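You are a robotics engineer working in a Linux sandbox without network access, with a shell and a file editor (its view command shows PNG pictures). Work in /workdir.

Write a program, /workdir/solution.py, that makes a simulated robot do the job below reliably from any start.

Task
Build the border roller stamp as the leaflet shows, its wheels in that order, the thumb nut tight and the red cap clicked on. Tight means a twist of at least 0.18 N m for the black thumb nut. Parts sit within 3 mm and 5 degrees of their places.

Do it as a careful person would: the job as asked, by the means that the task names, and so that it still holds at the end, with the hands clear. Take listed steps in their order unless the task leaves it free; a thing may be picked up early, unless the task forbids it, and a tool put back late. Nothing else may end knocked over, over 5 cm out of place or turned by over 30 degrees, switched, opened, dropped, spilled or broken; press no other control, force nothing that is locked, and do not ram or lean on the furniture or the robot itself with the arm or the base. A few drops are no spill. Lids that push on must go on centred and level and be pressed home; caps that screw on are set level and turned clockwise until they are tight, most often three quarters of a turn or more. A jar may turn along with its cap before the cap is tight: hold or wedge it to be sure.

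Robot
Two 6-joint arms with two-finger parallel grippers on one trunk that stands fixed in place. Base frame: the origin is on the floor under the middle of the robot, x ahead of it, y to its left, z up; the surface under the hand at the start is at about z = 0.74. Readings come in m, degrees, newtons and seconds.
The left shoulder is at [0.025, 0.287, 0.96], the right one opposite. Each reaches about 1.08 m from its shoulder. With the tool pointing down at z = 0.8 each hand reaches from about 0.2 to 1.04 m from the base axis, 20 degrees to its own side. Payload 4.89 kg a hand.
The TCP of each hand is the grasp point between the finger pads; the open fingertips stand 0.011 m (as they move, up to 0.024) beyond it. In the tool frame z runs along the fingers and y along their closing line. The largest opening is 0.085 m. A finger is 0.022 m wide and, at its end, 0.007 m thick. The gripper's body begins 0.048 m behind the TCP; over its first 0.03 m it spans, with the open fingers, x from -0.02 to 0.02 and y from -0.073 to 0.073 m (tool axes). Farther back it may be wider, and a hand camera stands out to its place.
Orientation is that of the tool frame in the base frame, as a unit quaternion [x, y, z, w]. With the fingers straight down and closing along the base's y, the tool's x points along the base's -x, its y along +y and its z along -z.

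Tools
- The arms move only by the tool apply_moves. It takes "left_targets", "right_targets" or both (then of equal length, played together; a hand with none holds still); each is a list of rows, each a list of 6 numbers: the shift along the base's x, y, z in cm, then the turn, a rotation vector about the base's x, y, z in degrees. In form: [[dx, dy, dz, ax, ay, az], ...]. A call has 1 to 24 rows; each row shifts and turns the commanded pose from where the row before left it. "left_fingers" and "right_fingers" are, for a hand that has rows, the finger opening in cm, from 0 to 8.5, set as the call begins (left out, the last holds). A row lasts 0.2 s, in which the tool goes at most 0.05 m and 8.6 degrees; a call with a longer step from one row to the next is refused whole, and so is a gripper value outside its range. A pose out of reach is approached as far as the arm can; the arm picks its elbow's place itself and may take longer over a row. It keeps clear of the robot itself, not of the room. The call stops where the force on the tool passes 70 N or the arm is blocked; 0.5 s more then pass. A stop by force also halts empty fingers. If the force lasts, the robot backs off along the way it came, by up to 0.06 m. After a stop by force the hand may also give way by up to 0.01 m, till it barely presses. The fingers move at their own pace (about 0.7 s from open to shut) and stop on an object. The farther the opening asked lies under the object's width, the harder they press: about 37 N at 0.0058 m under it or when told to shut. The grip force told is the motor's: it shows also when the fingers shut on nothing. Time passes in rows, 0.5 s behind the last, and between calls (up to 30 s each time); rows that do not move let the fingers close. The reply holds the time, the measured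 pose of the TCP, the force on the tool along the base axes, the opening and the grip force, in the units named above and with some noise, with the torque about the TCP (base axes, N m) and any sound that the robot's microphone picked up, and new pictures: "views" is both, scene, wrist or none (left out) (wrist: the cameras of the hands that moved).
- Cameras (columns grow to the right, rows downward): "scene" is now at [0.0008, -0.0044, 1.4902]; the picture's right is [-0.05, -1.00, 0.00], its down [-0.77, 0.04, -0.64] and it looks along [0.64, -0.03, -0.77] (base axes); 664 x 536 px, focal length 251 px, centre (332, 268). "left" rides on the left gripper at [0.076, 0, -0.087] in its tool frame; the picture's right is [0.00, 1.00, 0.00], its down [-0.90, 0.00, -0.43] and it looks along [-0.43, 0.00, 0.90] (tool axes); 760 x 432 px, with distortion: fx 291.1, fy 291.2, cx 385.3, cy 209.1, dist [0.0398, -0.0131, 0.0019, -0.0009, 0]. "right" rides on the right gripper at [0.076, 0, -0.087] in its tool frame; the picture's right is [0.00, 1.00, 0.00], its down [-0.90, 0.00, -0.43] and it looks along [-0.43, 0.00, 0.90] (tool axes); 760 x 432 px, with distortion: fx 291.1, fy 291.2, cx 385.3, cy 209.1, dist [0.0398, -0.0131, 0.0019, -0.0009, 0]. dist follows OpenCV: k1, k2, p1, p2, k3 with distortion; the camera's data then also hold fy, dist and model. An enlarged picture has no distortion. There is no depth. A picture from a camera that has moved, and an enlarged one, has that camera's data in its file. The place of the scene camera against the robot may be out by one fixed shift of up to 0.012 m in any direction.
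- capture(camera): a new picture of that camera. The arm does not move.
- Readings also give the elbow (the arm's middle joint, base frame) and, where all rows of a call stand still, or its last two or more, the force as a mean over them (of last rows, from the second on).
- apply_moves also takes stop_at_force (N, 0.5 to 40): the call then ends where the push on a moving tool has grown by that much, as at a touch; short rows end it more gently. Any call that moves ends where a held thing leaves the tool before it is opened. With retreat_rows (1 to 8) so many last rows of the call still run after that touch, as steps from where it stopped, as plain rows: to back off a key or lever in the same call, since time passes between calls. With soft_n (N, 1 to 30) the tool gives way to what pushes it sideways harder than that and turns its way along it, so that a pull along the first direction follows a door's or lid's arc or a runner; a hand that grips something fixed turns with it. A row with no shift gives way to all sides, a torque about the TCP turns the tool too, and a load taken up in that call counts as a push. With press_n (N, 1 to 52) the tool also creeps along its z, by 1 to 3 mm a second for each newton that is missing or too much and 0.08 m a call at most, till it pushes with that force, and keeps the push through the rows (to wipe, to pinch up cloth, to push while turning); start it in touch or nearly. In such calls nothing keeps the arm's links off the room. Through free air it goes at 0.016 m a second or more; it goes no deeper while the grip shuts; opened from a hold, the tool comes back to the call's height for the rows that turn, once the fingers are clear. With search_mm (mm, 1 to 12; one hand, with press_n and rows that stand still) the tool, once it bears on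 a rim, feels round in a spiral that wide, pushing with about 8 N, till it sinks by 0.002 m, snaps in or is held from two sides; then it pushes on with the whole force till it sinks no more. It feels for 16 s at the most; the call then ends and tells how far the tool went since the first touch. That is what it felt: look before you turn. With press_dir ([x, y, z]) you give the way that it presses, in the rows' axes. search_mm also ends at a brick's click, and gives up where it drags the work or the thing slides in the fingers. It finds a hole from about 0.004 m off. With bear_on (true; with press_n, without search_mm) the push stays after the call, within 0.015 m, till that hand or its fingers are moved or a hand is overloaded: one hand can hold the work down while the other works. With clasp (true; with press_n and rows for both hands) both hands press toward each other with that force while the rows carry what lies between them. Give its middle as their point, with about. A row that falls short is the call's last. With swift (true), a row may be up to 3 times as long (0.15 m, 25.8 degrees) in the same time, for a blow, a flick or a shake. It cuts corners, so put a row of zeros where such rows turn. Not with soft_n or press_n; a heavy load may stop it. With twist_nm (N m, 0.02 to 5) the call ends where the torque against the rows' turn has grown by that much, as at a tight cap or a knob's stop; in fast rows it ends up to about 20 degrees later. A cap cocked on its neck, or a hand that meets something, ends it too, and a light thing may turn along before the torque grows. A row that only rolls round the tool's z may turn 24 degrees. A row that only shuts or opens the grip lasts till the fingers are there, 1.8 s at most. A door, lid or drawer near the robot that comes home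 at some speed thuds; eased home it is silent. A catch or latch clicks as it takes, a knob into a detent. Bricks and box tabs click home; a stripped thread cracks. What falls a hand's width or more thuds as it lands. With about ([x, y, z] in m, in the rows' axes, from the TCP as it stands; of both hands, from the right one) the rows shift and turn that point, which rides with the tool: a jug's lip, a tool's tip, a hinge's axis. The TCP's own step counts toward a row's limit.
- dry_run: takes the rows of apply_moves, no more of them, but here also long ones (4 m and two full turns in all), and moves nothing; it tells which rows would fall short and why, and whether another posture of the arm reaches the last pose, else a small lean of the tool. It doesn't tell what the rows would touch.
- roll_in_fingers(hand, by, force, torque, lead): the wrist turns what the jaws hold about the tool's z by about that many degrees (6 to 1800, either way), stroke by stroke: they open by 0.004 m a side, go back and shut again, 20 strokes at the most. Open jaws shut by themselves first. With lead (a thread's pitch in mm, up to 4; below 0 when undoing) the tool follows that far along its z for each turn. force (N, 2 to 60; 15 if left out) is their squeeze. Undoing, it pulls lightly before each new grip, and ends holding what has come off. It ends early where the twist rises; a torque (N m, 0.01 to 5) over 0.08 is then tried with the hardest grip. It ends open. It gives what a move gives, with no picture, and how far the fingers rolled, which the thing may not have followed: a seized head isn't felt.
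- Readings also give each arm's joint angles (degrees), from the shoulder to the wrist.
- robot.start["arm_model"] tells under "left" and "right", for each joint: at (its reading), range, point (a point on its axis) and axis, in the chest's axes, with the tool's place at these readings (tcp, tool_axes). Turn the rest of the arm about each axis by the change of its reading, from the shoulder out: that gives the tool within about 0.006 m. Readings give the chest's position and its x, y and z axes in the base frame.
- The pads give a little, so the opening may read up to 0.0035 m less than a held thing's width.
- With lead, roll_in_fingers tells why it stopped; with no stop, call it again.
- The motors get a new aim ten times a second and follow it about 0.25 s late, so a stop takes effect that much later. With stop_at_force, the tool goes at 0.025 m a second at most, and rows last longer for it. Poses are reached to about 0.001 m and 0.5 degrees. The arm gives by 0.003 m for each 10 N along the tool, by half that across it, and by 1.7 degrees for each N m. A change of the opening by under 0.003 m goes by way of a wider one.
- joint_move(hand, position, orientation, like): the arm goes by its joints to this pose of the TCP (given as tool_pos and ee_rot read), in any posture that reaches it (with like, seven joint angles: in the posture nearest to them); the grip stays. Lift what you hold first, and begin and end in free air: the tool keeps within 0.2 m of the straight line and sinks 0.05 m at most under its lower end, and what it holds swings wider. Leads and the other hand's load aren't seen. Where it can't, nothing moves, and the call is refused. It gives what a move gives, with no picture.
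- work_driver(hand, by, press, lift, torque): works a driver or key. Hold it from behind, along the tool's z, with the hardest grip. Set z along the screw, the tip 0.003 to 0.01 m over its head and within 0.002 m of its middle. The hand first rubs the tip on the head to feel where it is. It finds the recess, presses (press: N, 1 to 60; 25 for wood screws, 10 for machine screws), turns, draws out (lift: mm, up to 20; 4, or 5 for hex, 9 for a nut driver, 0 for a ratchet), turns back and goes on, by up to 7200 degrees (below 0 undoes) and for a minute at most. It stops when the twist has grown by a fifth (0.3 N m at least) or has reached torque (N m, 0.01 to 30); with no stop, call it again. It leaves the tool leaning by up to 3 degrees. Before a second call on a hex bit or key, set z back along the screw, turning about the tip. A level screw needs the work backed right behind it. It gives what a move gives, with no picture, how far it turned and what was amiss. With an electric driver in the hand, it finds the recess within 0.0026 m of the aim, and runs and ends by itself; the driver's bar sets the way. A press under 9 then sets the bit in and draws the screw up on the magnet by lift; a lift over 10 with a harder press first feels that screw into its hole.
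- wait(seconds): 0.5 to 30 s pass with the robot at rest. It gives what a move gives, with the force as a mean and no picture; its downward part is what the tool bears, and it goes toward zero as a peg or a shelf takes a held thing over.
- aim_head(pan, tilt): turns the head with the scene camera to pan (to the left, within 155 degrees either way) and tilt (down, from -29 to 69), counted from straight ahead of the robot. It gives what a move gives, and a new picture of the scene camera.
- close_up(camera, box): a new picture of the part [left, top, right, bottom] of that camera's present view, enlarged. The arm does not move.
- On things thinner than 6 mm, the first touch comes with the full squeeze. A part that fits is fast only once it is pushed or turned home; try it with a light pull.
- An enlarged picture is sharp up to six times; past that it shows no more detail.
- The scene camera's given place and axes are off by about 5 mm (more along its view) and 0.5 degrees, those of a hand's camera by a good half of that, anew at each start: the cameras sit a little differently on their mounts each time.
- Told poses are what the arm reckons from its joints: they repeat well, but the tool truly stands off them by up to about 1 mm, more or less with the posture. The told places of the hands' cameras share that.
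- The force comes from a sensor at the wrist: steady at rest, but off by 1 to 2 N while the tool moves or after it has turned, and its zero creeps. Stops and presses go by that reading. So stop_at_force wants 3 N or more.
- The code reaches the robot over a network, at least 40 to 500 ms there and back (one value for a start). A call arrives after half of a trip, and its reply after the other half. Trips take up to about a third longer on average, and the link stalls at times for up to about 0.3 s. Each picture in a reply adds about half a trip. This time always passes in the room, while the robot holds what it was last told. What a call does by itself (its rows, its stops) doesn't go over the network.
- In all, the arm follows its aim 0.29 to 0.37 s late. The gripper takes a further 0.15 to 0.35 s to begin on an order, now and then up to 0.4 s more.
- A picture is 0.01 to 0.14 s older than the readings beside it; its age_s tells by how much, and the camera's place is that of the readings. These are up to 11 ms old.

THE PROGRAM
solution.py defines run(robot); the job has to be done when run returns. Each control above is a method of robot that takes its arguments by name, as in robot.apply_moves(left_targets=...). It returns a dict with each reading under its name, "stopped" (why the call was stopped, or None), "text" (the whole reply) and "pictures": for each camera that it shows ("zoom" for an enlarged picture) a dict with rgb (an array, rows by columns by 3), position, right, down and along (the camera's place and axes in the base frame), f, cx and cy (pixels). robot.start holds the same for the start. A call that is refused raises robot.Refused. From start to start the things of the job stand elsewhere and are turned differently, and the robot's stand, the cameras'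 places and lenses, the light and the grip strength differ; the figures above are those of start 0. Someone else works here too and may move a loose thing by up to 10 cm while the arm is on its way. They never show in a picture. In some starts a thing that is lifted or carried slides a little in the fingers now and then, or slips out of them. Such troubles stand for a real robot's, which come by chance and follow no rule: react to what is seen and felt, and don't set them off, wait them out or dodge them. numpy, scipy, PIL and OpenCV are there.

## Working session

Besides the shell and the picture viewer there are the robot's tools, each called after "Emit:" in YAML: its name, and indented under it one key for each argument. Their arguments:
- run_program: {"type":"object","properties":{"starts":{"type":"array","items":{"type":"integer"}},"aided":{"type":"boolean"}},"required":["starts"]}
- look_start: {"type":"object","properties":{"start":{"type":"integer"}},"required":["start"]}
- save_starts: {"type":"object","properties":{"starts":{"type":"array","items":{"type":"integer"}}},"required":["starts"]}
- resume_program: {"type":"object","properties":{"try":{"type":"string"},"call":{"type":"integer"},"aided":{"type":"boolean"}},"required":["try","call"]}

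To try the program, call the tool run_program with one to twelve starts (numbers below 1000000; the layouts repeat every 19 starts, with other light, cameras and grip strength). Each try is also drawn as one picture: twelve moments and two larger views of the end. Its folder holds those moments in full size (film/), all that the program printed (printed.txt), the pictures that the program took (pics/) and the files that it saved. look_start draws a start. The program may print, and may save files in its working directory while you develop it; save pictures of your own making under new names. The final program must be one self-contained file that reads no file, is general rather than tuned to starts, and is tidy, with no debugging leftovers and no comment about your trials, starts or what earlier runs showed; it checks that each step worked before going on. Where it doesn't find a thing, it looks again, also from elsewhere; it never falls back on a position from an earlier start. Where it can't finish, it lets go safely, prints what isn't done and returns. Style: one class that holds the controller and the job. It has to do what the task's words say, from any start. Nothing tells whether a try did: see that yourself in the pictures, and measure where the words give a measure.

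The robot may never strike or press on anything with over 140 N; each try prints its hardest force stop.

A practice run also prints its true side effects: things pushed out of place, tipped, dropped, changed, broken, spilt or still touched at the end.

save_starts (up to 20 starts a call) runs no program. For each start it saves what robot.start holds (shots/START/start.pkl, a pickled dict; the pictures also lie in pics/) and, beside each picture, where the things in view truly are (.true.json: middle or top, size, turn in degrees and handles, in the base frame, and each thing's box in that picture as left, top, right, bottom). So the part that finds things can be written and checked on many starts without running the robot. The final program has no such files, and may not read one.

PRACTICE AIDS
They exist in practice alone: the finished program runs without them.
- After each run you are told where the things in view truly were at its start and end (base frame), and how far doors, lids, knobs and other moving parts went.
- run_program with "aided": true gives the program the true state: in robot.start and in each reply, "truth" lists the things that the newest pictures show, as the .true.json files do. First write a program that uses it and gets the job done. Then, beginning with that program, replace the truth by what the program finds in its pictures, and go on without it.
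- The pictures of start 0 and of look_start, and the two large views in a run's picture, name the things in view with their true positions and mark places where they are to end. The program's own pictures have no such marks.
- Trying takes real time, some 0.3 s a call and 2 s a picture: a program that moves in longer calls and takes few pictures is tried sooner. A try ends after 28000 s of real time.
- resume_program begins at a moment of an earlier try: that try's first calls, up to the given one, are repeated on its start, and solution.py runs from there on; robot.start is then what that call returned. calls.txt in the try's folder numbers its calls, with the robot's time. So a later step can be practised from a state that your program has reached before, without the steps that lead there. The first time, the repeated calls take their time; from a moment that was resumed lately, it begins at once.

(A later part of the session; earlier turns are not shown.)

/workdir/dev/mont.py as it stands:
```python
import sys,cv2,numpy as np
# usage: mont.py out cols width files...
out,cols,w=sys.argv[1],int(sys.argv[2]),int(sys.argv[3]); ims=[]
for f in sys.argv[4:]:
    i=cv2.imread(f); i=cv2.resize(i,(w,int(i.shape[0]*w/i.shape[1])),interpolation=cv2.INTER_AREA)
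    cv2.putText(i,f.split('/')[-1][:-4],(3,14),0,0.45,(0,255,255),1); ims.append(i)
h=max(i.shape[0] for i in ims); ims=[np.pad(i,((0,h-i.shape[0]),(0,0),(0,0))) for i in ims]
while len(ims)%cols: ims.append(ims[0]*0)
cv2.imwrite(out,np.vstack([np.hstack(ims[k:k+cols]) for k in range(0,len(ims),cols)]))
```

Emit:
run_program:
  starts: [9,10,11,12,13,14,15,16,17,18]
  aided: false

```text
start 9: the program ran to its end; ended at 818 s after 385 calls; force stops 0; side effects: none; picture: runs/015_start9/film.png
truly, at the start (base frame, m): roller stamp frame middle [0.557, 0.004, 0.802], turned 2.0 degrees; green stamp wheel middle [0.742, 0.208, 0.754], turned -113.0 degrees; white spacer ring middle [0.633, -0.301, 0.753], turned -20.0 degrees; pink stamp wheel middle [0.491, 0.085, 0.753], turned -47.0 degrees; white spacer ring middle [0.678, -0.146, 0.753], turned 5.0 degrees; yellow stamp wheel middle [0.759, 0.024, 0.754], turned 53.0 degrees; white spacer ring middle [0.587, -0.374, 0.753], turned -39.0 degrees; purple stamp wheel middle [0.505, 0.22, 0.754], turned 15.0 degrees; white spacer ring middle [0.621, -0.158, 0.753], turned 86.0 degrees; orange stamp wheel middle [0.583, 0.209, 0.754], turned -57.0 degrees; black ink roller middle [0.646, 0.074, 0.79], turned -21.0 degrees; steel bridge plate middle [0.72, -0.286, 0.759], turned -91.0 degrees; black thumb nut middle [0.782, 0.102, 0.756], turned -106.0 degrees; red axle cap middle [0.58, -0.32, 0.754], turned -15.0 degrees; roller project board middle [0.652, -0.07, 0.748], turned -91.0 degrees
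truly, at the end (base frame, m): roller stamp frame middle [0.624, -0.023, 0.802], turned -1.0 degrees; green stamp wheel middle [0.543, -0.022, 0.759], turned -113.0 degrees; pink stamp wheel middle [0.543, -0.022, 0.777], turned -41.0 degrees; yellow stamp wheel middle [0.543, -0.022, 0.794], turned 52.0 degrees; purple stamp wheel middle [0.543, -0.022, 0.812], turned 13.0 degrees; orange stamp wheel middle [0.543, -0.022, 0.83], turned -57.0 degrees; black ink roller middle [0.583, -0.023, 0.795], turned -20.0 degrees; steel bridge plate middle [0.563, -0.022, 0.84], turned -1.0 degrees; black thumb nut middle [0.543, -0.022, 0.849], turned -102.0 degrees; red axle cap middle [0.583, -0.022, 0.848], turned -14.0 degrees
The stamp is built and the thumb nut is tight. The cap clicked on.

start 10: the program ran to its end; ended at 836 s after 381 calls; force stops 0; side effects: none; picture: runs/015_start10/film.png
truly, at the start (base frame, m): roller stamp frame middle [0.624, 0.11, 0.802], turned 87.0 degrees; green stamp wheel middle [0.709, -0.046, 0.754], turned 163.0 degrees; white spacer ring middle [0.561, 0.071, 0.753], turned -19.0 degrees; pink stamp wheel middle [0.562, -0.138, 0.754], turned -133.0 degrees; white spacer ring middle [0.636, -0.183, 0.753], turned -29.0 degrees; yellow stamp wheel middle [0.48, 0.171, 0.745], turned 164.0 degrees; white spacer ring middle [0.539, -0.201, 0.744], turned 14.0 degrees; purple stamp wheel middle [0.655, 0.339, 0.751], turned -42.0 degrees; white spacer ring middle [0.847, 0.023, 0.753], turned 48.0 degrees; orange stamp wheel middle [0.764, 0.044, 0.754], turned 177.0 degrees; black ink roller middle [0.82, 0.214, 0.79], turned -151.0 degrees; steel bridge plate middle [0.78, -0.23, 0.759], turned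 -90.0 degrees; black thumb nut middle [0.679, 0.188, 0.756], turned 28.0 degrees; red axle cap middle [0.698, -0.285, 0.754], turned 97.0 degrees; roller project board middle [0.71, -0.015, 0.748], turned -90.0 degrees
truly, at the end (base frame, m): roller stamp frame middle [0.627, 0.098, 0.802], turned 85.0 degrees; green stamp wheel middle [0.621, 0.017, 0.759], turned -116.0 degrees; pink stamp wheel middle [0.621, 0.017, 0.777], turned -141.0 degrees; yellow stamp wheel middle [0.621, 0.016, 0.794], turned -111.0 degrees; purple stamp wheel middle [0.62, 0.017, 0.812], turned -53.0 degrees; orange stamp wheel middle [0.621, 0.017, 0.83], turned 168.0 degrees; black ink roller middle [0.624, 0.057, 0.795], turned -156.0 degrees; steel bridge plate middle [0.622, 0.036, 0.84], turned -95.0 degrees; black thumb nut middle [0.62, 0.017, 0.849], turned 73.0 degrees; red axle cap middle [0.624, 0.056, 0.848], turned 94.0 degrees
Trying again: the nut has moved.
The stamp is built and the thumb nut is tight. The cap clicked on.

start 11: the program ran to its end; ended at 746 s after 337 calls; force stops 0; side effects: none; picture: runs/015_start11/film.png
truly, at the start (base frame, m): roller stamp frame middle [0.629, 0.032, 0.802], turned -23.0 degrees; green stamp wheel middle [0.626, 0.357, 0.754], turned -170.0 degrees; white spacer ring middle [0.654, -0.105, 0.753], turned 11.0 degrees; pink stamp wheel middle [0.517, 0.167, 0.754], turned -168.0 degrees; white spacer ring middle [0.648, -0.27, 0.753], turned 27.0 degrees; yellow stamp wheel middle [0.773, 0.34, 0.753], turned -111.0 degrees; white spacer ring middle [0.745, -0.206, 0.753], turned -137.0 degrees; purple stamp wheel middle [0.508, 0.377, 0.754], turned 37.0 degrees; white spacer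 ring middle [0.69, -0.253, 0.753], turned -88.0 degrees; orange stamp wheel middle [0.73, 0.159, 0.754], turned -77.0 degrees; black ink roller middle [0.656, 0.178, 0.79], turned 165.0 degrees; steel bridge plate middle [0.673, -0.178, 0.759], turned -91.0 degrees; black thumb nut middle [0.463, 0.046, 0.756], turned 112.0 degrees; red axle cap middle [0.482, -0.062, 0.754], turned -1.0 degrees; roller stamp leaflet middle [0.887, 0.067, 0.873], turned -91.0 degrees; roller project board middle [0.606, 0.037, 0.748], turned -91.0 degrees
truly, at the end (base frame, m): roller stamp frame middle [0.626, 0.034, 0.802], turned -23.0 degrees; green stamp wheel middle [0.552, 0.066, 0.759], turned 166.0 degrees; pink stamp wheel middle [0.551, 0.066, 0.777], turned 167.0 degrees; yellow stamp wheel middle [0.552, 0.066, 0.794], turned -120.0 degrees; purple stamp wheel middle [0.551, 0.066, 0.812], turned 15.0 degrees; orange stamp wheel middle [0.551, 0.066, 0.83], turned -69.0 degrees; black ink roller middle [0.588, 0.051, 0.795], turned 172.0 degrees; steel bridge plate middle [0.57, 0.058, 0.84], turned -23.0 degrees; black thumb nut middle [0.552, 0.066, 0.849], turned 83.0 degrees; red axle cap middle [0.588, 0.05, 0.848], turned 97.0 degrees
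The stamp is built and the thumb nut is tight. The cap clicked on.

start 12: the program ran to its end; ended at 779 s after 357 calls; force stops 0; side effects: none; picture: runs/015_start12/film.png
truly, at the start (base frame, m): roller stamp frame middle [0.56, -0.043, 0.802], turned -107.0 degrees; green stamp wheel middle [0.748, 0.262, 0.754], turned -151.0 degrees; white spacer ring middle [0.648, -0.257, 0.753], turned 46.0 degrees; pink stamp wheel middle [0.641, 0.269, 0.754], turned 39.0 degrees; white spacer ring middle [0.822, -0.234, 0.753], turned -73.0 degrees; yellow stamp wheel middle [0.669, -0.117, 0.754], turned -75.0 degrees; white spacer ring middle [0.572, -0.285, 0.753], turned 13.0 degrees; purple stamp wheel middle [0.56, 0.172, 0.754], turned -177.0 degrees; white spacer ring middle [0.638, -0.191, 0.753], turned -90.0 degrees; orange stamp wheel middle [0.774, -0.059, 0.754], turned 83.0 degrees; black ink roller middle [0.913, 0.22, 0.781], turned 171.0 degrees; steel bridge plate middle [0.78, -0.28, 0.759], turned -90.0 degrees; black thumb nut middle [0.813, 0.175, 0.756], turned -93.0 degrees; red axle cap middle [0.832, 0.103, 0.754], turned -87.0 degrees; roller project board middle [0.71, -0.065, 0.748], turned -90.0 degrees
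truly, at the end (base frame, m): roller stamp frame middle [0.562, -0.049, 0.802], turned -104.0 degrees; green stamp wheel middle [0.581, 0.031, 0.759], turned -75.0 degrees; pink stamp wheel middle [0.581, 0.03, 0.777], turned 113.0 degrees; yellow stamp wheel middle [0.582, 0.03, 0.794], turned -75.0 degrees; purple stamp wheel middle [0.581, 0.03, 0.812], turned -103.0 degrees; orange stamp wheel middle [0.582, 0.03, 0.83], turned 84.0 degrees; black ink roller middle [0.572, -0.008, 0.795], turned -113.0 degrees; steel bridge plate middle [0.577, 0.011, 0.84], turned -104.0 degrees; black thumb nut middle [0.581, 0.03, 0.849], turned -67.0 degrees; red axle cap middle [0.572, -0.008, 0.848], turned -85.0 degrees
Trying again: the spacer is not where it was seen.
The stamp is built and the thumb nut is tight. The cap clicked on.

start 13: the program ran to its end; ended at 759 s after 375 calls; force stops 0; side effects: none; picture: runs/015_start13/film.png
truly, at the start (base frame, m): roller stamp frame middle [0.631, 0.028, 0.802], turned -91.0 degrees; green stamp wheel middle [0.514, 0.115, 0.754], turned -134.0 degrees; white spacer ring middle [0.512, -0.072, 0.753], turned 73.0 degrees; pink stamp wheel middle [0.379, 0.05, 0.745], turned 16.0 degrees; white spacer ring middle [0.628, -0.215, 0.753], turned -109.0 degrees; yellow stamp wheel middle [0.541, 0.266, 0.754], turned -43.0 degrees; white spacer ring middle [0.745, -0.127, 0.753], turned 101.0 degrees; purple stamp wheel middle [0.7, 0.157, 0.754], turned -167.0 degrees; white spacer ring middle [0.494, 0.013, 0.753], turned -38.0 degrees; orange stamp wheel middle [0.452, 0.268, 0.754], turned 132.0 degrees; black ink roller middle [0.732, 0.438, 0.781], turned -165.0 degrees; steel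 bridge plate middle [0.68, -0.18, 0.759], turned -90.0 degrees; black thumb nut middle [0.573, -0.312, 0.752], turned -137.0 degrees; red axle cap middle [0.587, 0.208, 0.754], turned -172.0 degrees; roller project board middle [0.61, 0.035, 0.748], turned -90.0 degrees; roller stamp leaflet middle [0.892, 0.024, 0.873], turned -89.0 degrees
truly, at the end (base frame, m): roller stamp frame middle [0.631, 0.02, 0.802], turned -91.0 degrees; green stamp wheel middle [0.633, 0.102, 0.759], turned -46.0 degrees; pink stamp wheel middle [0.633, 0.101, 0.777], turned 13.0 degrees; yellow stamp wheel middle [0.633, 0.101, 0.794], turned -137.0 degrees; purple stamp wheel middle [0.633, 0.102, 0.812], turned -173.0 degrees; orange stamp wheel middle [0.633, 0.101, 0.83], turned -139.0 degrees; black ink roller middle [0.632, 0.062, 0.795], turned -166.0 degrees; steel bridge plate middle [0.633, 0.081, 0.84], turned -92.0 degrees; black thumb nut middle [0.633, 0.102, 0.849], turned -167.0 degrees; red axle cap middle [0.632, 0.062, 0.848], turned -172.0 degrees
Trying again: the spacer has moved.
Trying again: the nut must be gripped anew.
The stamp is built and the thumb nut is tight. The cap clicked on.

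start 14: the program ran to its end; ended at 753 s after 343 calls; force stops 0; side effects: none; picture: runs/015_start14/film.png
truly, at the start (base frame, m): roller stamp frame middle [0.632, -0.024, 0.802], turned -96.0 degrees; green stamp wheel middle [0.6, 0.258, 0.754], turned 68.0 degrees; white spacer ring middle [0.752, -0.265, 0.753], turned -4.0 degrees; pink stamp wheel middle [0.447, 0.195, 0.753], turned 22.0 degrees; white spacer ring middle [0.479, -0.196, 0.753], turned -21.0 degrees; yellow stamp wheel middle [0.776, 0.266, 0.752], turned 68.0 degrees; white spacer ring middle [0.609, -0.179, 0.753], turned 32.0 degrees; purple stamp wheel middle [0.548, -0.056, 0.754], turned 0.0 degrees; white spacer ring middle [0.533, -0.363, 0.753], turned -51.0 degrees; orange stamp wheel middle [0.561, 0.098, 0.754], turned -180.0 degrees; black ink roller middle [0.473, -0.076, 0.79], turned -56.0 degrees; steel bridge plate middle [0.68, -0.28, 0.759], turned -90.0 degrees; black thumb nut middle [0.555, -0.151, 0.756], turned -178.0 degrees; red axle cap middle [0.538, -0.208, 0.754], turned 3.0 degrees; roller project board middle [0.61, -0.065, 0.748], turned -90.0 degrees; roller stamp leaflet middle [0.89, -0.092, 0.873], turned -90.0 degrees
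truly, at the end (base frame, m): roller stamp frame middle [0.634, -0.025, 0.802], turned -97.0 degrees; green stamp wheel middle [0.644, 0.056, 0.759], turned 152.0 degrees; pink stamp wheel middle [0.643, 0.055, 0.777], turned 78.0 degrees; yellow stamp wheel middle [0.643, 0.055, 0.794], turned 151.0 degrees; purple stamp wheel middle [0.644, 0.055, 0.812], turned 24.0 degrees; orange stamp wheel middle [0.644, 0.056, 0.83], turned 158.0 degrees; black ink roller middle [0.639, 0.016, 0.795], turned -63.0 degrees; steel bridge plate middle [0.642, 0.036, 0.84], turned -96.0 degrees; black thumb nut middle [0.644, 0.056, 0.849], turned 134.0 degrees; red axle cap middle [0.639, 0.016, 0.848], turned 87.0 degrees
The stamp is built and the thumb nut is tight. The cap clicked on.

start 15: the program ran to its end; ended at 1046 s after 444 calls; force stops 0; side effects: none; picture: runs/015_start15/film.png
truly, at the start (base frame, m): roller stamp frame middle [0.72, 0.008, 0.802], turned 119.0 degrees; green stamp wheel middle [0.805, 0.323, 0.754], turned 33.0 degrees; white spacer ring middle [0.746, -0.341, 0.753], turned -160.0 degrees; pink stamp wheel middle [0.977, 0.286, 0.745], turned 22.0 degrees; white spacer ring middle [0.594, -0.179, 0.75], turned 148.0 degrees; yellow stamp wheel middle [0.676, 0.211, 0.754], turned 167.0 degrees; white spacer ring middle [0.824, -0.293, 0.753], turned 103.0 degrees; purple stamp wheel middle [0.611, 0.033, 0.754], turned -89.0 degrees; white spacer ring middle [0.851, -0.062, 0.753], turned -77.0 degrees; orange stamp wheel middle [0.606, 0.3, 0.754], turned -54.0 degrees; black ink roller middle [0.486, 0.078, 0.781], turned -123.0 degrees; steel bridge plate middle [0.83, -0.23, 0.759], turned -90.0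 degrees; black thumb nut middle [0.887, -0.257, 0.756], turned 177.0 degrees; red axle cap middle [0.835, 0.079, 0.754], turned -117.0 degrees; roller project board middle [0.76, -0.015, 0.748], turned -90.0 degrees
truly, at the end (base frame, m): roller stamp frame middle [0.723, 0.005, 0.802], turned 118.0 degrees; green stamp wheel middle [0.762, -0.067, 0.759], turned -28.0 degrees; pink stamp wheel middle [0.761, -0.067, 0.777], turned -22.0 degrees; yellow stamp wheel middle [0.762, -0.067, 0.794], turned 105.0 degrees; purple stamp wheel middle [0.761, -0.067, 0.812], turned -89.0 degrees; orange stamp wheel middle [0.761, -0.067, 0.83], turned -115.0 degrees; black ink roller middle [0.743, -0.031, 0.795], turned -125.0 degrees; steel bridge plate middle [0.752, -0.049, 0.84], turned -61.0 degrees; black thumb nut middle [0.761, -0.067, 0.849], turned 123.0 degrees; red axle cap middle [0.742, -0.031, 0.848], turned -177.0 degrees
Trying again: the spacer is not where it was seen.
Trying again: the spacer is not where it was seen.
Trying again: the spacer is not where it was seen.
Trying again: the spacer is not where it was seen.
Trying again: the spacer is not where it was seen.
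Trying again: the red cap must be gripped anew.
The stamp is built and the thumb nut is tight. The cap clicked on.

start 16: the program ran to its end; ended at 892 s after 403 calls; force stops 0; side effects: none; picture: runs/015_start16/film.png
truly, at the start (base frame, m): roller stamp frame middle [0.615, -0.135, 0.802], turned -97.0 degrees; green stamp wheel middle [0.62, 0.35, 0.745], turned 105.0 degrees; white spacer ring middle [0.611, 0.125, 0.753], turned -97.0 degrees; pink stamp wheel middle [0.527, 0.042, 0.754], turned 106.0 degrees; white spacer ring middle [0.7, -0.07, 0.753], turned 84.0 degrees; yellow stamp wheel middle [0.497, 0.143, 0.753], turned 155.0 degrees; white spacer ring middle [0.514, -0.042, 0.753], turned 108.0 degrees; purple stamp wheel middle [0.72, 0.045, 0.754], turned 86.0 degrees; white spacer ring middle [0.509, -0.122, 0.753], turned 22.0 degrees; orange stamp wheel middle [0.748, 0.179, 0.754], turned -56.0 degrees; black ink roller middle [0.793, -0.064, 0.79], turned 69.0 degrees; steel bridge plate middle [0.73, -0.23, 0.759], turned -90.0 degrees; black thumb nut middle [0.658, 0.113, 0.756], turned -26.0 degrees; red axle cap middle [0.585, 0.043, 0.754], turned -17.0 degrees; roller project board middle [0.66, -0.015, 0.748], turned -90.0 degrees; roller stamp leaflet middle [0.939, -0.015, 0.873], turned -90.0 degrees
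truly, at the end (base frame, m): roller stamp frame middle [0.613, -0.137, 0.802], turned -95.0 degrees; green stamp wheel middle [0.62, -0.055, 0.759], turned 101.0 degrees; pink stamp wheel middle [0.62, -0.056, 0.777], turned 101.0 degrees; yellow stamp wheel middle [0.62, -0.056, 0.794], turned -116.0 degrees; purple stamp wheel middle [0.62, -0.055, 0.812], turned 82.0 degrees; orange stamp wheel middle [0.62, -0.055, 0.83], turned 29.0 degrees; black ink roller middle [0.617, -0.095, 0.795], turned 63.0 degrees; steel bridge plate middle [0.618, -0.075, 0.84], turned -95.0 degrees; black thumb nut middle [0.62, -0.055, 0.849], turned -74.0 degrees; red axle cap middle [0.617, -0.095, 0.848], turned -107.0 degrees
Trying again: the spacer is not where it was seen.
Trying again: the spacer is not where it was seen.
Trying again: the spacer is not where it was seen.
Trying again: the spacer is not where it was seen.
The stamp is built and the thumb nut is tight. The cap clicked on.

start 17: the program ran to its end; ended at 1040 s after 451 calls; force stops 0; side effects: none; picture: runs/015_start17/film.png
truly, at the start (base frame, m): roller stamp frame middle [0.624, 0.041, 0.802], turned -139.0 degrees; green stamp wheel middle [0.664, 0.304, 0.754], turned 164.0 degrees; white spacer ring middle [0.496, -0.28, 0.75], turned -100.0 degrees; pink stamp wheel middle [0.795, 0.239, 0.754], turned -77.0 degrees; white spacer ring middle [0.613, -0.277, 0.753], turned 7.0 degrees; yellow stamp wheel middle [0.649, 0.385, 0.745], turned 53.0 degrees; white spacer ring middle [0.49, -0.212, 0.751], turned -87.0 degrees; purple stamp wheel middle [0.376, 0.015, 0.745], turned -56.0 degrees; white spacer ring middle [0.61, -0.149, 0.753], turned 89.0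 degrees; orange stamp wheel middle [0.444, -0.08, 0.745], turned -50.0 degrees; black ink roller middle [0.806, 0.316, 0.79], turned 157.0 degrees; steel bridge plate middle [0.73, -0.23, 0.759], turned -90.0 degrees; black thumb nut middle [0.674, 0.166, 0.756], turned -1.0 degrees; red axle cap middle [0.534, -0.065, 0.754], turned -47.0 degrees; roller stamp leaflet middle [0.94, -0.047, 0.873], turned -91.0 degrees; roller project board middle [0.66, -0.015, 0.748], turned -90.0 degrees
truly, at the end (base frame, m): roller stamp frame middle [0.628, 0.038, 0.802], turned -140.0 degrees; green stamp wheel middle [0.689, 0.091, 0.759], turned -155.0 degrees; pink stamp wheel middle [0.69, 0.091, 0.777], turned -69.0 degrees; yellow stamp wheel middle [0.689, 0.091, 0.794], turned 150.0 degrees; purple stamp wheel middle [0.69, 0.091, 0.812], turned -60.0 degrees; orange stamp wheel middle [0.69, 0.091, 0.83], turned -56.0 degrees; black ink roller middle [0.659, 0.066, 0.795], turned -163.0 degrees; steel bridge plate middle [0.675, 0.078, 0.84], turned -140.0 degrees; black thumb nut middle [0.69, 0.091, 0.849], turned 50.0 degrees; red axle cap middle [0.659, 0.065, 0.848], turned -52.0 degrees
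Trying again: the yellow wheel has moved.
Trying again: the spacer must be gripped anew.
Trying again: the spacer must be gripped anew.
Trying again: the spacer slipped out of the fingers.
Trying again: the frame has moved.
Trying again: the frame has moved.
The stamp is built and the thumb nut is tight. The cap clicked on.

start 18: the program ran to its end; ended at 733 s after 356 calls; force stops 0; side effects: none; picture: runs/015_start18/film.png
truly, at the start (base frame, m): roller stamp frame middle [0.665, 0.07, 0.802], turned 162.0 degrees; green stamp wheel middle [0.758, 0.413, 0.745], turned 80.0 degrees; white spacer ring middle [0.501, 0.071, 0.753], turned -123.0 degrees; pink stamp wheel middle [0.765, 0.244, 0.754], turned -4.0 degrees; white spacer ring middle [0.52, -0.095, 0.753], turned -93.0 degrees; yellow stamp wheel middle [0.523, 0.371, 0.754], turned 60.0 degrees; white spacer ring middle [0.766, -0.261, 0.753], turned -159.0 degrees; purple stamp wheel middle [0.64, 0.449, 0.745], turned -123.0 degrees; white spacer ring middle [0.803, -0.182, 0.753], turned -42.0 degrees; orange stamp wheel middle [0.654, 0.258, 0.754], turned 89.0 degrees; black ink roller middle [0.584, -0.033, 0.79], turned 3.0 degrees; steel bridge plate middle [0.73, -0.18, 0.759], turned -90.0 degrees; black thumb nut middle [0.794, -0.136, 0.756], turned -32.0 degrees; red axle cap middle [0.686, -0.191, 0.754], turned 12.0 degrees; roller project board middle [0.66, 0.035, 0.748], turned -90.0 degrees; roller stamp leaflet middle [0.944, 0.045, 0.873], turned -90.0 degrees
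truly, at the end (base frame, m): roller stamp frame middle [0.666, 0.069, 0.802], turned 162.0 degrees; green stamp wheel middle [0.744, 0.044, 0.759], turned 4.0 degrees; pink stamp wheel middle [0.744, 0.044, 0.777], turned -8.0 degrees; yellow stamp wheel middle [0.744, 0.044, 0.794], turned 42.0 degrees; purple stamp wheel middle [0.744, 0.044, 0.812], turned -140.0 degrees; orange stamp wheel middle [0.744, 0.044, 0.83], turned 86.0 degrees; black ink roller middle [0.706, 0.056, 0.795], turned 0.0 degrees; steel bridge plate middle [0.724, 0.051, 0.84], turned -19.0 degrees; black thumb nut middle [0.744, 0.044, 0.849], turned -52.0 degrees; red axle cap middle [0.706, 0.057, 0.848], turned 39.0 degrees
The stamp is built and the thumb nut is tight. The cap clicked on.
```

```bash
cd /workdir && ls runs/015_start9/film runs/015_start9 | head -30 | tr '\n' ' '; for s in 9 10 11 12 13 14 15 16 17 18; do echo "== $s $(tail -1 runs/015_start$s/dev.txt)"; grep " turn " runs/015_start$s/dev.txt | tail -7 | grep -v "turn -320" | sed -E 's/tcp \[[^]]*\]//; s/HF.*//' | cut -c1-150; done; python3 -c "
import cv2; print(cv2.imread('runs/015_start9/film.png').shape)"
```

```text
runs/015_start9: calls.txt dev.txt film film.png pics printed.txt solution.py state115.pkl state132.pkl state149.pkl state166.pkl state186.pkl state208.pkl state227.pkl state245.pkl state265.pkl state363.pkl state384.pkl state58.pkl state77.pkl state96.pkl v010_scan.jpg v044_loc_frame.jpg v047_loc_frame.jpg v058_loc_frame.jpg v063_loc_green_wheel.jpg v069_grip_green_wheel.jpg v070_frame.jpg v077_frame.jpg == 9  818.1 #385  cpu 187 real 2177
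 717.5 #334     turn -72 {'twist_nm': 0.18}   lean 0.1 F [0.3, -0.3, -0.5] T [0.01, 0.12, -0.22] g 25.0 
 720.6 #335     turn -22 {}   lean 0.1 F [-2.9, 0.5, -0.6] T [-0.03, 0.09, 0.23] g 24.5 
 726.7 #340     turn -30 {'twist_nm': 0.18}   lean 0.4 F [-0.3, -0.8, 0.7] T [0.08, -0.01, -0.14] g 24.9 
 729.8 #341     turn -22 {}   lean 0.5 F [-1.1, 2.0, 0.6] T [-0.07, -0.12, 0.18] g 24.6 
 740.6 #346     turn -284 {}   lean 0.2 F [-0.3, 2.0, 0.6] T [0.04, -0.01, 0.14] g 24.6 
 751.7 #351     turn -284 {}   lean 0.5 F [-0.7, 2.8, 0.6] T [-0.05, 0.06, 0.28] g 25.5 
 762.7 #356     turn -284 {}   lean 0.0 F [-0.7, 3.6, 0.5] T [0.06, 0.01, 0.28] g 24.7 
== 10  835.6 #381  cpu 158 real 2283
 741.9 #331     turn -72 {'twist_nm': 0.18}   lean 0.1 F [-0.3, 0.1, 0.0] T [0.01, -0.13, -0.15] g 23.8 
 745.1 #332     turn -22 {}   lean 0.3 F [-1.0, 0.1, -0.2] T [-0.05, -0.27, 0.11] g 23.5 
 753.9 #339     turn -30 {'twist_nm': 0.18}   lean 0.4 F [0.2, -0.1, -0.3] T [-0.06, 0.05, -0.16] g 23.2 
 757.1 #340     turn -22 {}   lean 0.2 F [-4.1, -0.6, 0.4] T [-0.11, -0.06, 0.27] g 24.1 
 768.1 #345     turn -284 {}   lean 0.1 F [-3.9, 2.3, -0.1] T [-0.11, -0.43, 0.15] g 23.5 
 779.6 #350     turn -284 {}   lean 0.1 F [-3.9, 2.4, -0.2] T [-0.11, -0.45, 0.13] g 24.5 
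 791.0 #355     turn -284 {}   lean 0.5 F [-3.9, 2.1, -0.4] T [-0.12, -0.44, 0.22] g 23.5 
== 11  745.7 #337  cpu 153 real 1749
 678.4 #303     turn -72 {'twist_nm': 0.18}   lean 0.1 F [0.9, -1.4, 0.8] T [0.03, -0.09, -0.22] g 32.6 
 681.7 #304     turn -22 {}   lean 0.1 F [-0.8, -0.9, 0.8] T [0.22, 0.04, 0.3] g 32.9 
 689.0 #309     turn -30 {'twist_nm': 0.18}   lean 0.3 F [0.5, -1.0, 0.2] T [0.02, 0.11, -0.37] g 33.1 
 692.3 #310     turn -22 {}   lean 0.3 F [-1.0, -0.3, -0.1] T [0.08, -0.05, 0.32] g 33.1 
== 12  779.0 #357  cpu 166 real 2004
 720.8 #322     turn -72 {'twist_nm': 0.18}   lean 0.2 F [-0.5, -0.1, 0.2] T [0.07, 0.01, -0.25] g 38.9 
 723.9 #323     turn -22 {}   lean 0.2 F [1.9, -0.6, -0.4] T [-0.07, -0.12, 0.34] g 39.1 
 730.0 #328     turn -30 {'twist_nm': 0.18}   lean 0.4 F [-0.5, 0.4, -0.2] T [-0.01, -0.05, -0.3] g 38.8 
 733.2 #329     turn -22 {}   lean 0.4 F [0.0, -0.3, 0.0] T [-0.11, -0.22, 0.32] g 38.0 
== 13  759.1 #375  cpu 184 real 2093
 704.8 #340     turn -72 {'twist_nm': 0.18}   lean 0.5 F [-1.1, 0.3, 1.7] T [0.01, 0.18, -0.27] g 39.6 
 707.8 #341     turn -22 {}   lean 0.5 F [1.8, 0.0, -0.4] T [0.02, -0.26, 0.36] g 39.7 
 713.4 #346     turn -30 {'twist_nm': 0.18}   lean 0.2 F [-0.4, 0.2, -0.2] T [0.05, 0.06, -0.27] g 39.3 
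 716.4 #347     turn -22 {}   lean 0.3 F [1.2, -0.5, -0.4] T [0.05, -0.02, 0.22] g 39.7 
== 14  752.9 #343  cpu 170 real 1828
 682.4 #308     turn -72 {'twist_nm': 0.18}   lean 0.4 F [-0.8, 0.8, 0.2] T [-0.02, 0.13, -0.27] g 43.8 
 685.7 #309     turn -22 {}   lean 0.3 F [-0.4, -0.3, 0.2] T [-0.01, -0.14, 0.29] g 44.2 
 692.8 #314     turn -30 {'twist_nm': 0.18}   lean 0.1 F [0.2, 0.2, 0.2] T [0.06, 0.12, -0.39] g 43.4 
 696.2 #315     turn -22 {}   lean 0.3 F [-0.8, -0.3, 0.0] T [-0.06, -0.13, 0.36] g 43.0 
== 15 1045.7 #444  cpu 275 real 2533
 900.1 #380     turn -72 {'twist_nm': 0.18}   lean 0.4 F [0.7, -0.4, 0.8] T [0.02, 0.08, -0.26] g 30.8 
 903.2 #381     turn -22 {}   lean 0.6 F [-0.6, 1.0, 0.1] T [-0.12, -0.08, 0.21] g 31.2 
 909.4 #386     turn -30 {'twist_nm': 0.18}   lean 0.3 F [0.7, -0.3, -0.2] T [0.05, 0.06, -0.23] g 31.3 
 912.6 #387     turn -22 {}   lean 0.3 F [-0.7, 0.8, -0.1] T [-0.16, 0.02, 0.14] g 30.4 
 923.3 #392     turn -284 {}   lean 0.1 F [-2.0, 1.9, -0.4] T [-0.27, -0.18, 0.23] g 30.9 
 934.6 #397     turn -284 {}   lean 0.4 F [-4.0, 3.6, 0.3] T [-0.22, -0.26, 0.23] g 31.0 
 945.7 #402     turn -284 {}   lean 0.4 F [-2.5, 3.9, -0.3] T [-0.22, -0.3, 0.11] g 30.5 
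== 16  891.9 #403  cpu 207 real 2171
 789.5 #352     turn -72 {'twist_nm': 0.18}   lean 0.0 F [0.2, 0.4, 0.0] T [0.01, 0.06, -0.21] g 27.9 
 792.8 #353     turn -22 {}   lean 0.1 F [2.0, 0.5, 0.6] T [-0.04, 0.33, 0.17] g 26.9 
 799.6 #358     turn -30 {'twist_nm': 0.18}   lean 0.1 F [-0.3, 0.5, -0.1] T [-0.04, 0.03, -0.24] g 26.5 
 802.9 #359     turn -22 {}   lean 0.1 F [1.2, 0.0, 0.3] T [-0.03, 0.15, 0.14] g 26.7 
 814.1 #364     turn -284 {}   lean 0.3 F [1.4, 0.9, -0.1] T [-0.06, 0.16, 0.19] g 27.2 
 825.6 #369     turn -284 {}   lean 0.3 F [0.7, 0.7, 0.0] T [-0.04, 0.17, 0.24] g 27.0 
 837.2 #374     turn -284 {}   lean 0.1 F [1.0, 1.4, 0.2] T [-0.05, 0.1, 0.25] g 27.3 
== 17 1039.9 #451  cpu 444 real 2619
 937.4 #397     turn -72 {'twist_nm': 0.1656}   lean 0.2 F [-0.3, 0.1, -0.1] T [0.02, -0.12, -0.18] g 20.8 
 940.5 #398     turn -22 {}   lean 0.0 F [1.2, 1.0, 0.4] T [-0.12, 0.05, 0.12] g 20.1 
 947.0 #403     turn -30 {'twist_nm': 0.16640000000000002}   lean 0.0 F [0.8, -0.3, 0.6] T [0.03, 0.1, -0.11] g 20.6 
 950.2 #404     turn -22 {}   lean 0.0 F [0.6, 0.3, 0.2] T [-0.02, 0.08, 0.09] g 20.8 
 960.9 #409     turn -284 {}   lean 0.0 F [1.3, 0.9, 0.6] T [-0.16, 0.18, 0.12] g 20.8 
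 973.4 #415     turn -284 {}   lean 0.1 F [1.2, 1.0, 0.7] T [-0.11, 0.12, 0.1] g 20.8 
 984.6 #420     turn -284 {}   lean 0.1 F [0.9, 0.2, 0.2] T [-0.14, 0.1, 0.15] g 20.7 
== 18  732.8 #356  cpu 196 real 2025
 643.1 #308     turn -72 {'twist_nm': 0.18}   lean 0.3 F [0.7, 0.9, -1.2] T [-0.06, 0.04, -0.23] g 24.2 
 646.2 #309     turn -22 {}   lean 0.3 F [0.3, -0.4, -1.3] T [0.02, -0.01, 0.14] g 23.7 
 652.4 #314     turn -30 {'twist_nm': 0.18}   lean 0.2 F [0.8, 0.4, 0.8] T [0.02, 0.03, -0.24] g 23.2 
 655.5 #315     turn -22 {}   lean 0.2 F [0.1, 0.0, 0.1] T [0.03, 0.05, 0.16] g 24.2 
 666.4 #320     turn -284 {}   lean 0.1 F [2.7, -0.8, -0.2] T [0.04, -0.07, 0.28] g 23.9 
 677.4 #325     turn -284 {}   lean 0.2 F [0.9, -0.2, -0.2] T [-0.03, 0.03, 0.24] g 24.6 
 688.5 #330     turn -284 {}   lean 0.2 F [1.0, 0.0, 0.3] T [-0.05, -0.01, 0.14] g 23.5 
(1000, 1280, 3)
```

View /workdir/runs/015_start17/film.png

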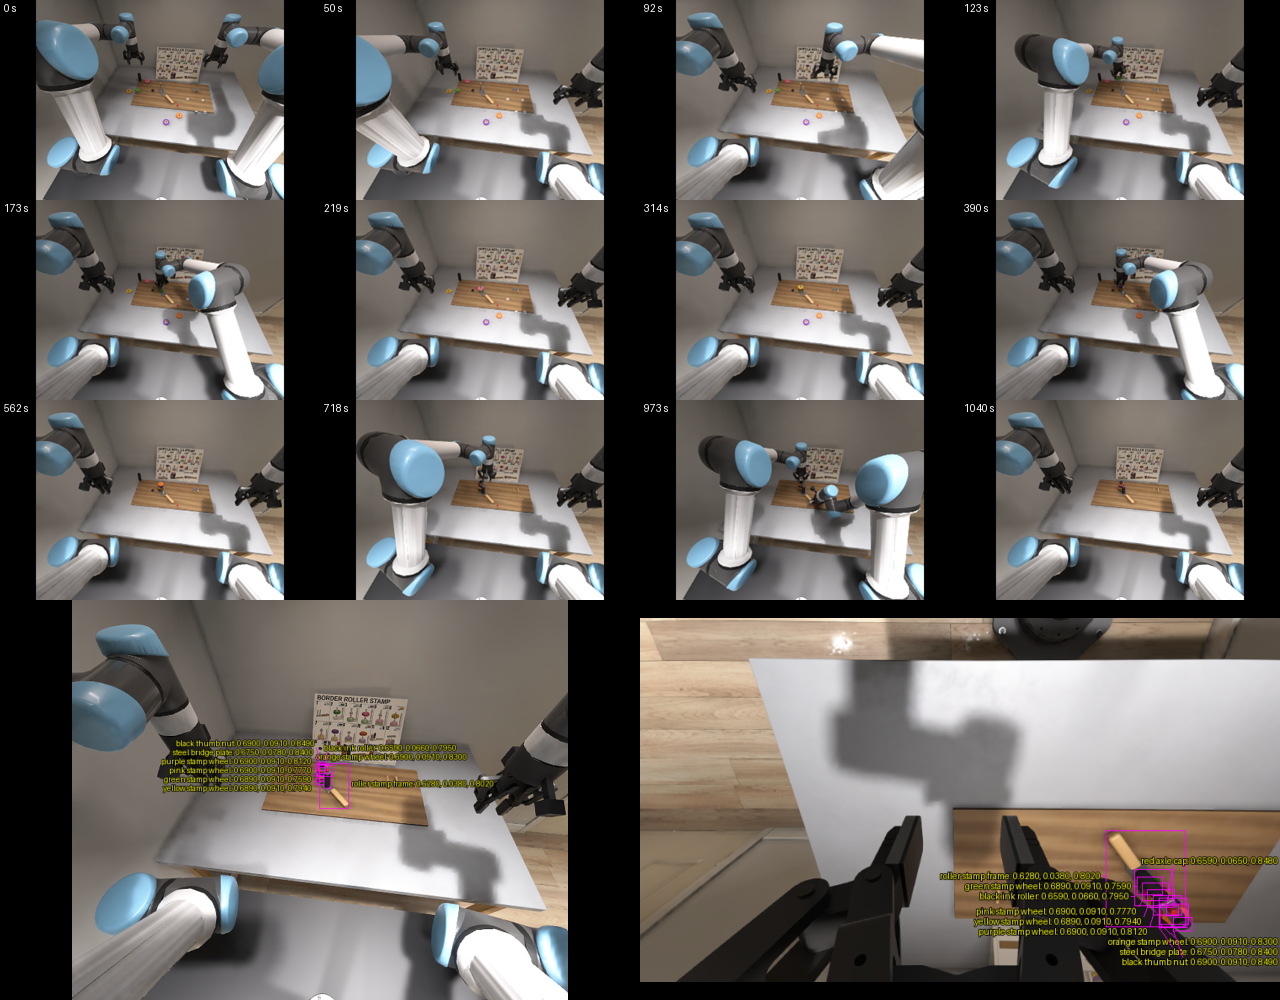

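```bash
cd /workdir && for s in 12 15 16; do echo "== $s"; grep -E "spacer (at|None)|!!|pick spacer|= at.*sup" runs/015_start$s/dev.txt | grep -B6 -A1 "!!" | grep -v "= at" | cut -c1-150 | head -45; done
```

```text
== 12
 308.0 #139   pick spacer
 399.2 #176   pick spacer
 409.1 #179    !! locate RuntimeError('the spacer is not where it was seen') 0.0356 0.1 fits [0.25 0.27 0.37 0.36 0.3  0.31 0.31]
 414.8 #186       spacer at [ 588. -291.  753.] tilt 0.0
== 15
 348.4 #142   pick spacer
 416.5 #179   pick spacer
 428.3 #182    !! locate RuntimeError('the spacer is not where it was seen') 0.0363 0.0 fits []
 432.6 #189       spacer at [ 921. -205.  760.] tilt 45.7
 432.6 #189   pick spacer
 451.1 #191    !! locate RuntimeError('the spacer is not where it was seen') 0.0359 0.0 fits [0.19 0.2  0.32 0.3  0.31 0.37 0.28]
 455.9 #198       spacer at [909.  77. 758.] tilt 33.8
 455.9 #198   pick spacer
 473.8 #200    !! locate RuntimeError('the spacer is not where it was seen') 0.0363 0.1 fits [0.43 0.42 0.43 0.42 0.43 0.39 0.42 0.44]
 478.6 #207       spacer at [ 910. -157.  758.] tilt 33.0
 478.6 #207   pick spacer
 498.7 #209    !! locate RuntimeError('the spacer is not where it was seen') 0.0363 0.1 fits [0.51 0.52 0.52 0.52 0.51 0.51 0.28 0.3 ]
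 504.9 #217       spacer at [908. 146. 758.] tilt 34.0
 522.8 #220   pick spacer
 545.7 #222    !! locate RuntimeError('the spacer is not where it was seen') 0.0363 0.1 fits [0.16 0.17 0.35 0.35 0.27 0.26 0.3 ]
 550.4 #229       spacer None
--
 969.1 #415    !! plan_fit RuntimeError('the red cap must be gripped anew') 0.0141 31.2 fits []
== 16
 317.7 #139   pick spacer
 376.8 #173   pick spacer
 381.1 #175    !! locate RuntimeError('the spacer is not where it was seen') 0.036 0.1 fits [0.22 0.22 0.37 0.37 0.35 0.39 0.35]
 385.5 #182       spacer at [811. 121. 759.] tilt 42.6
 385.5 #182   pick spacer
 401.8 #184    !! locate RuntimeError('the spacer is not where it was seen') 0.036 0.1 fits [0.15 0.18 0.23 0.24 0.33 0.19 0.2 ]
 406.0 #191       spacer at [812. -98. 760.] tilt 54.4
 406.0 #191   pick spacer
 429.9 #193    !! locate RuntimeError('the spacer is not where it was seen') 0.036 0.0 fits [0.18 0.21 0.4  0.41 0.27 0.2  0.19 0.21]
 434.3 #200       spacer at [614. 530. 751.] tilt 86.2
 434.3 #200   pick spacer
 452.2 #202    !! locate RuntimeError('the spacer is not where it was seen') 0.036 0.1 fits []
 456.7 #209       spacer None
```

```bash
cd /workdir && python3 dev/mont.py pics/m.png 3 500 runs/015_start12/v*FAIL_locate.jpg runs/015_start15/v*FAIL_locate.jpg runs/015_start16/v*FAIL_locate.jpg runs/015_start17/v*FAIL_measure_frame.jpg
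```

```text
(no output)
```

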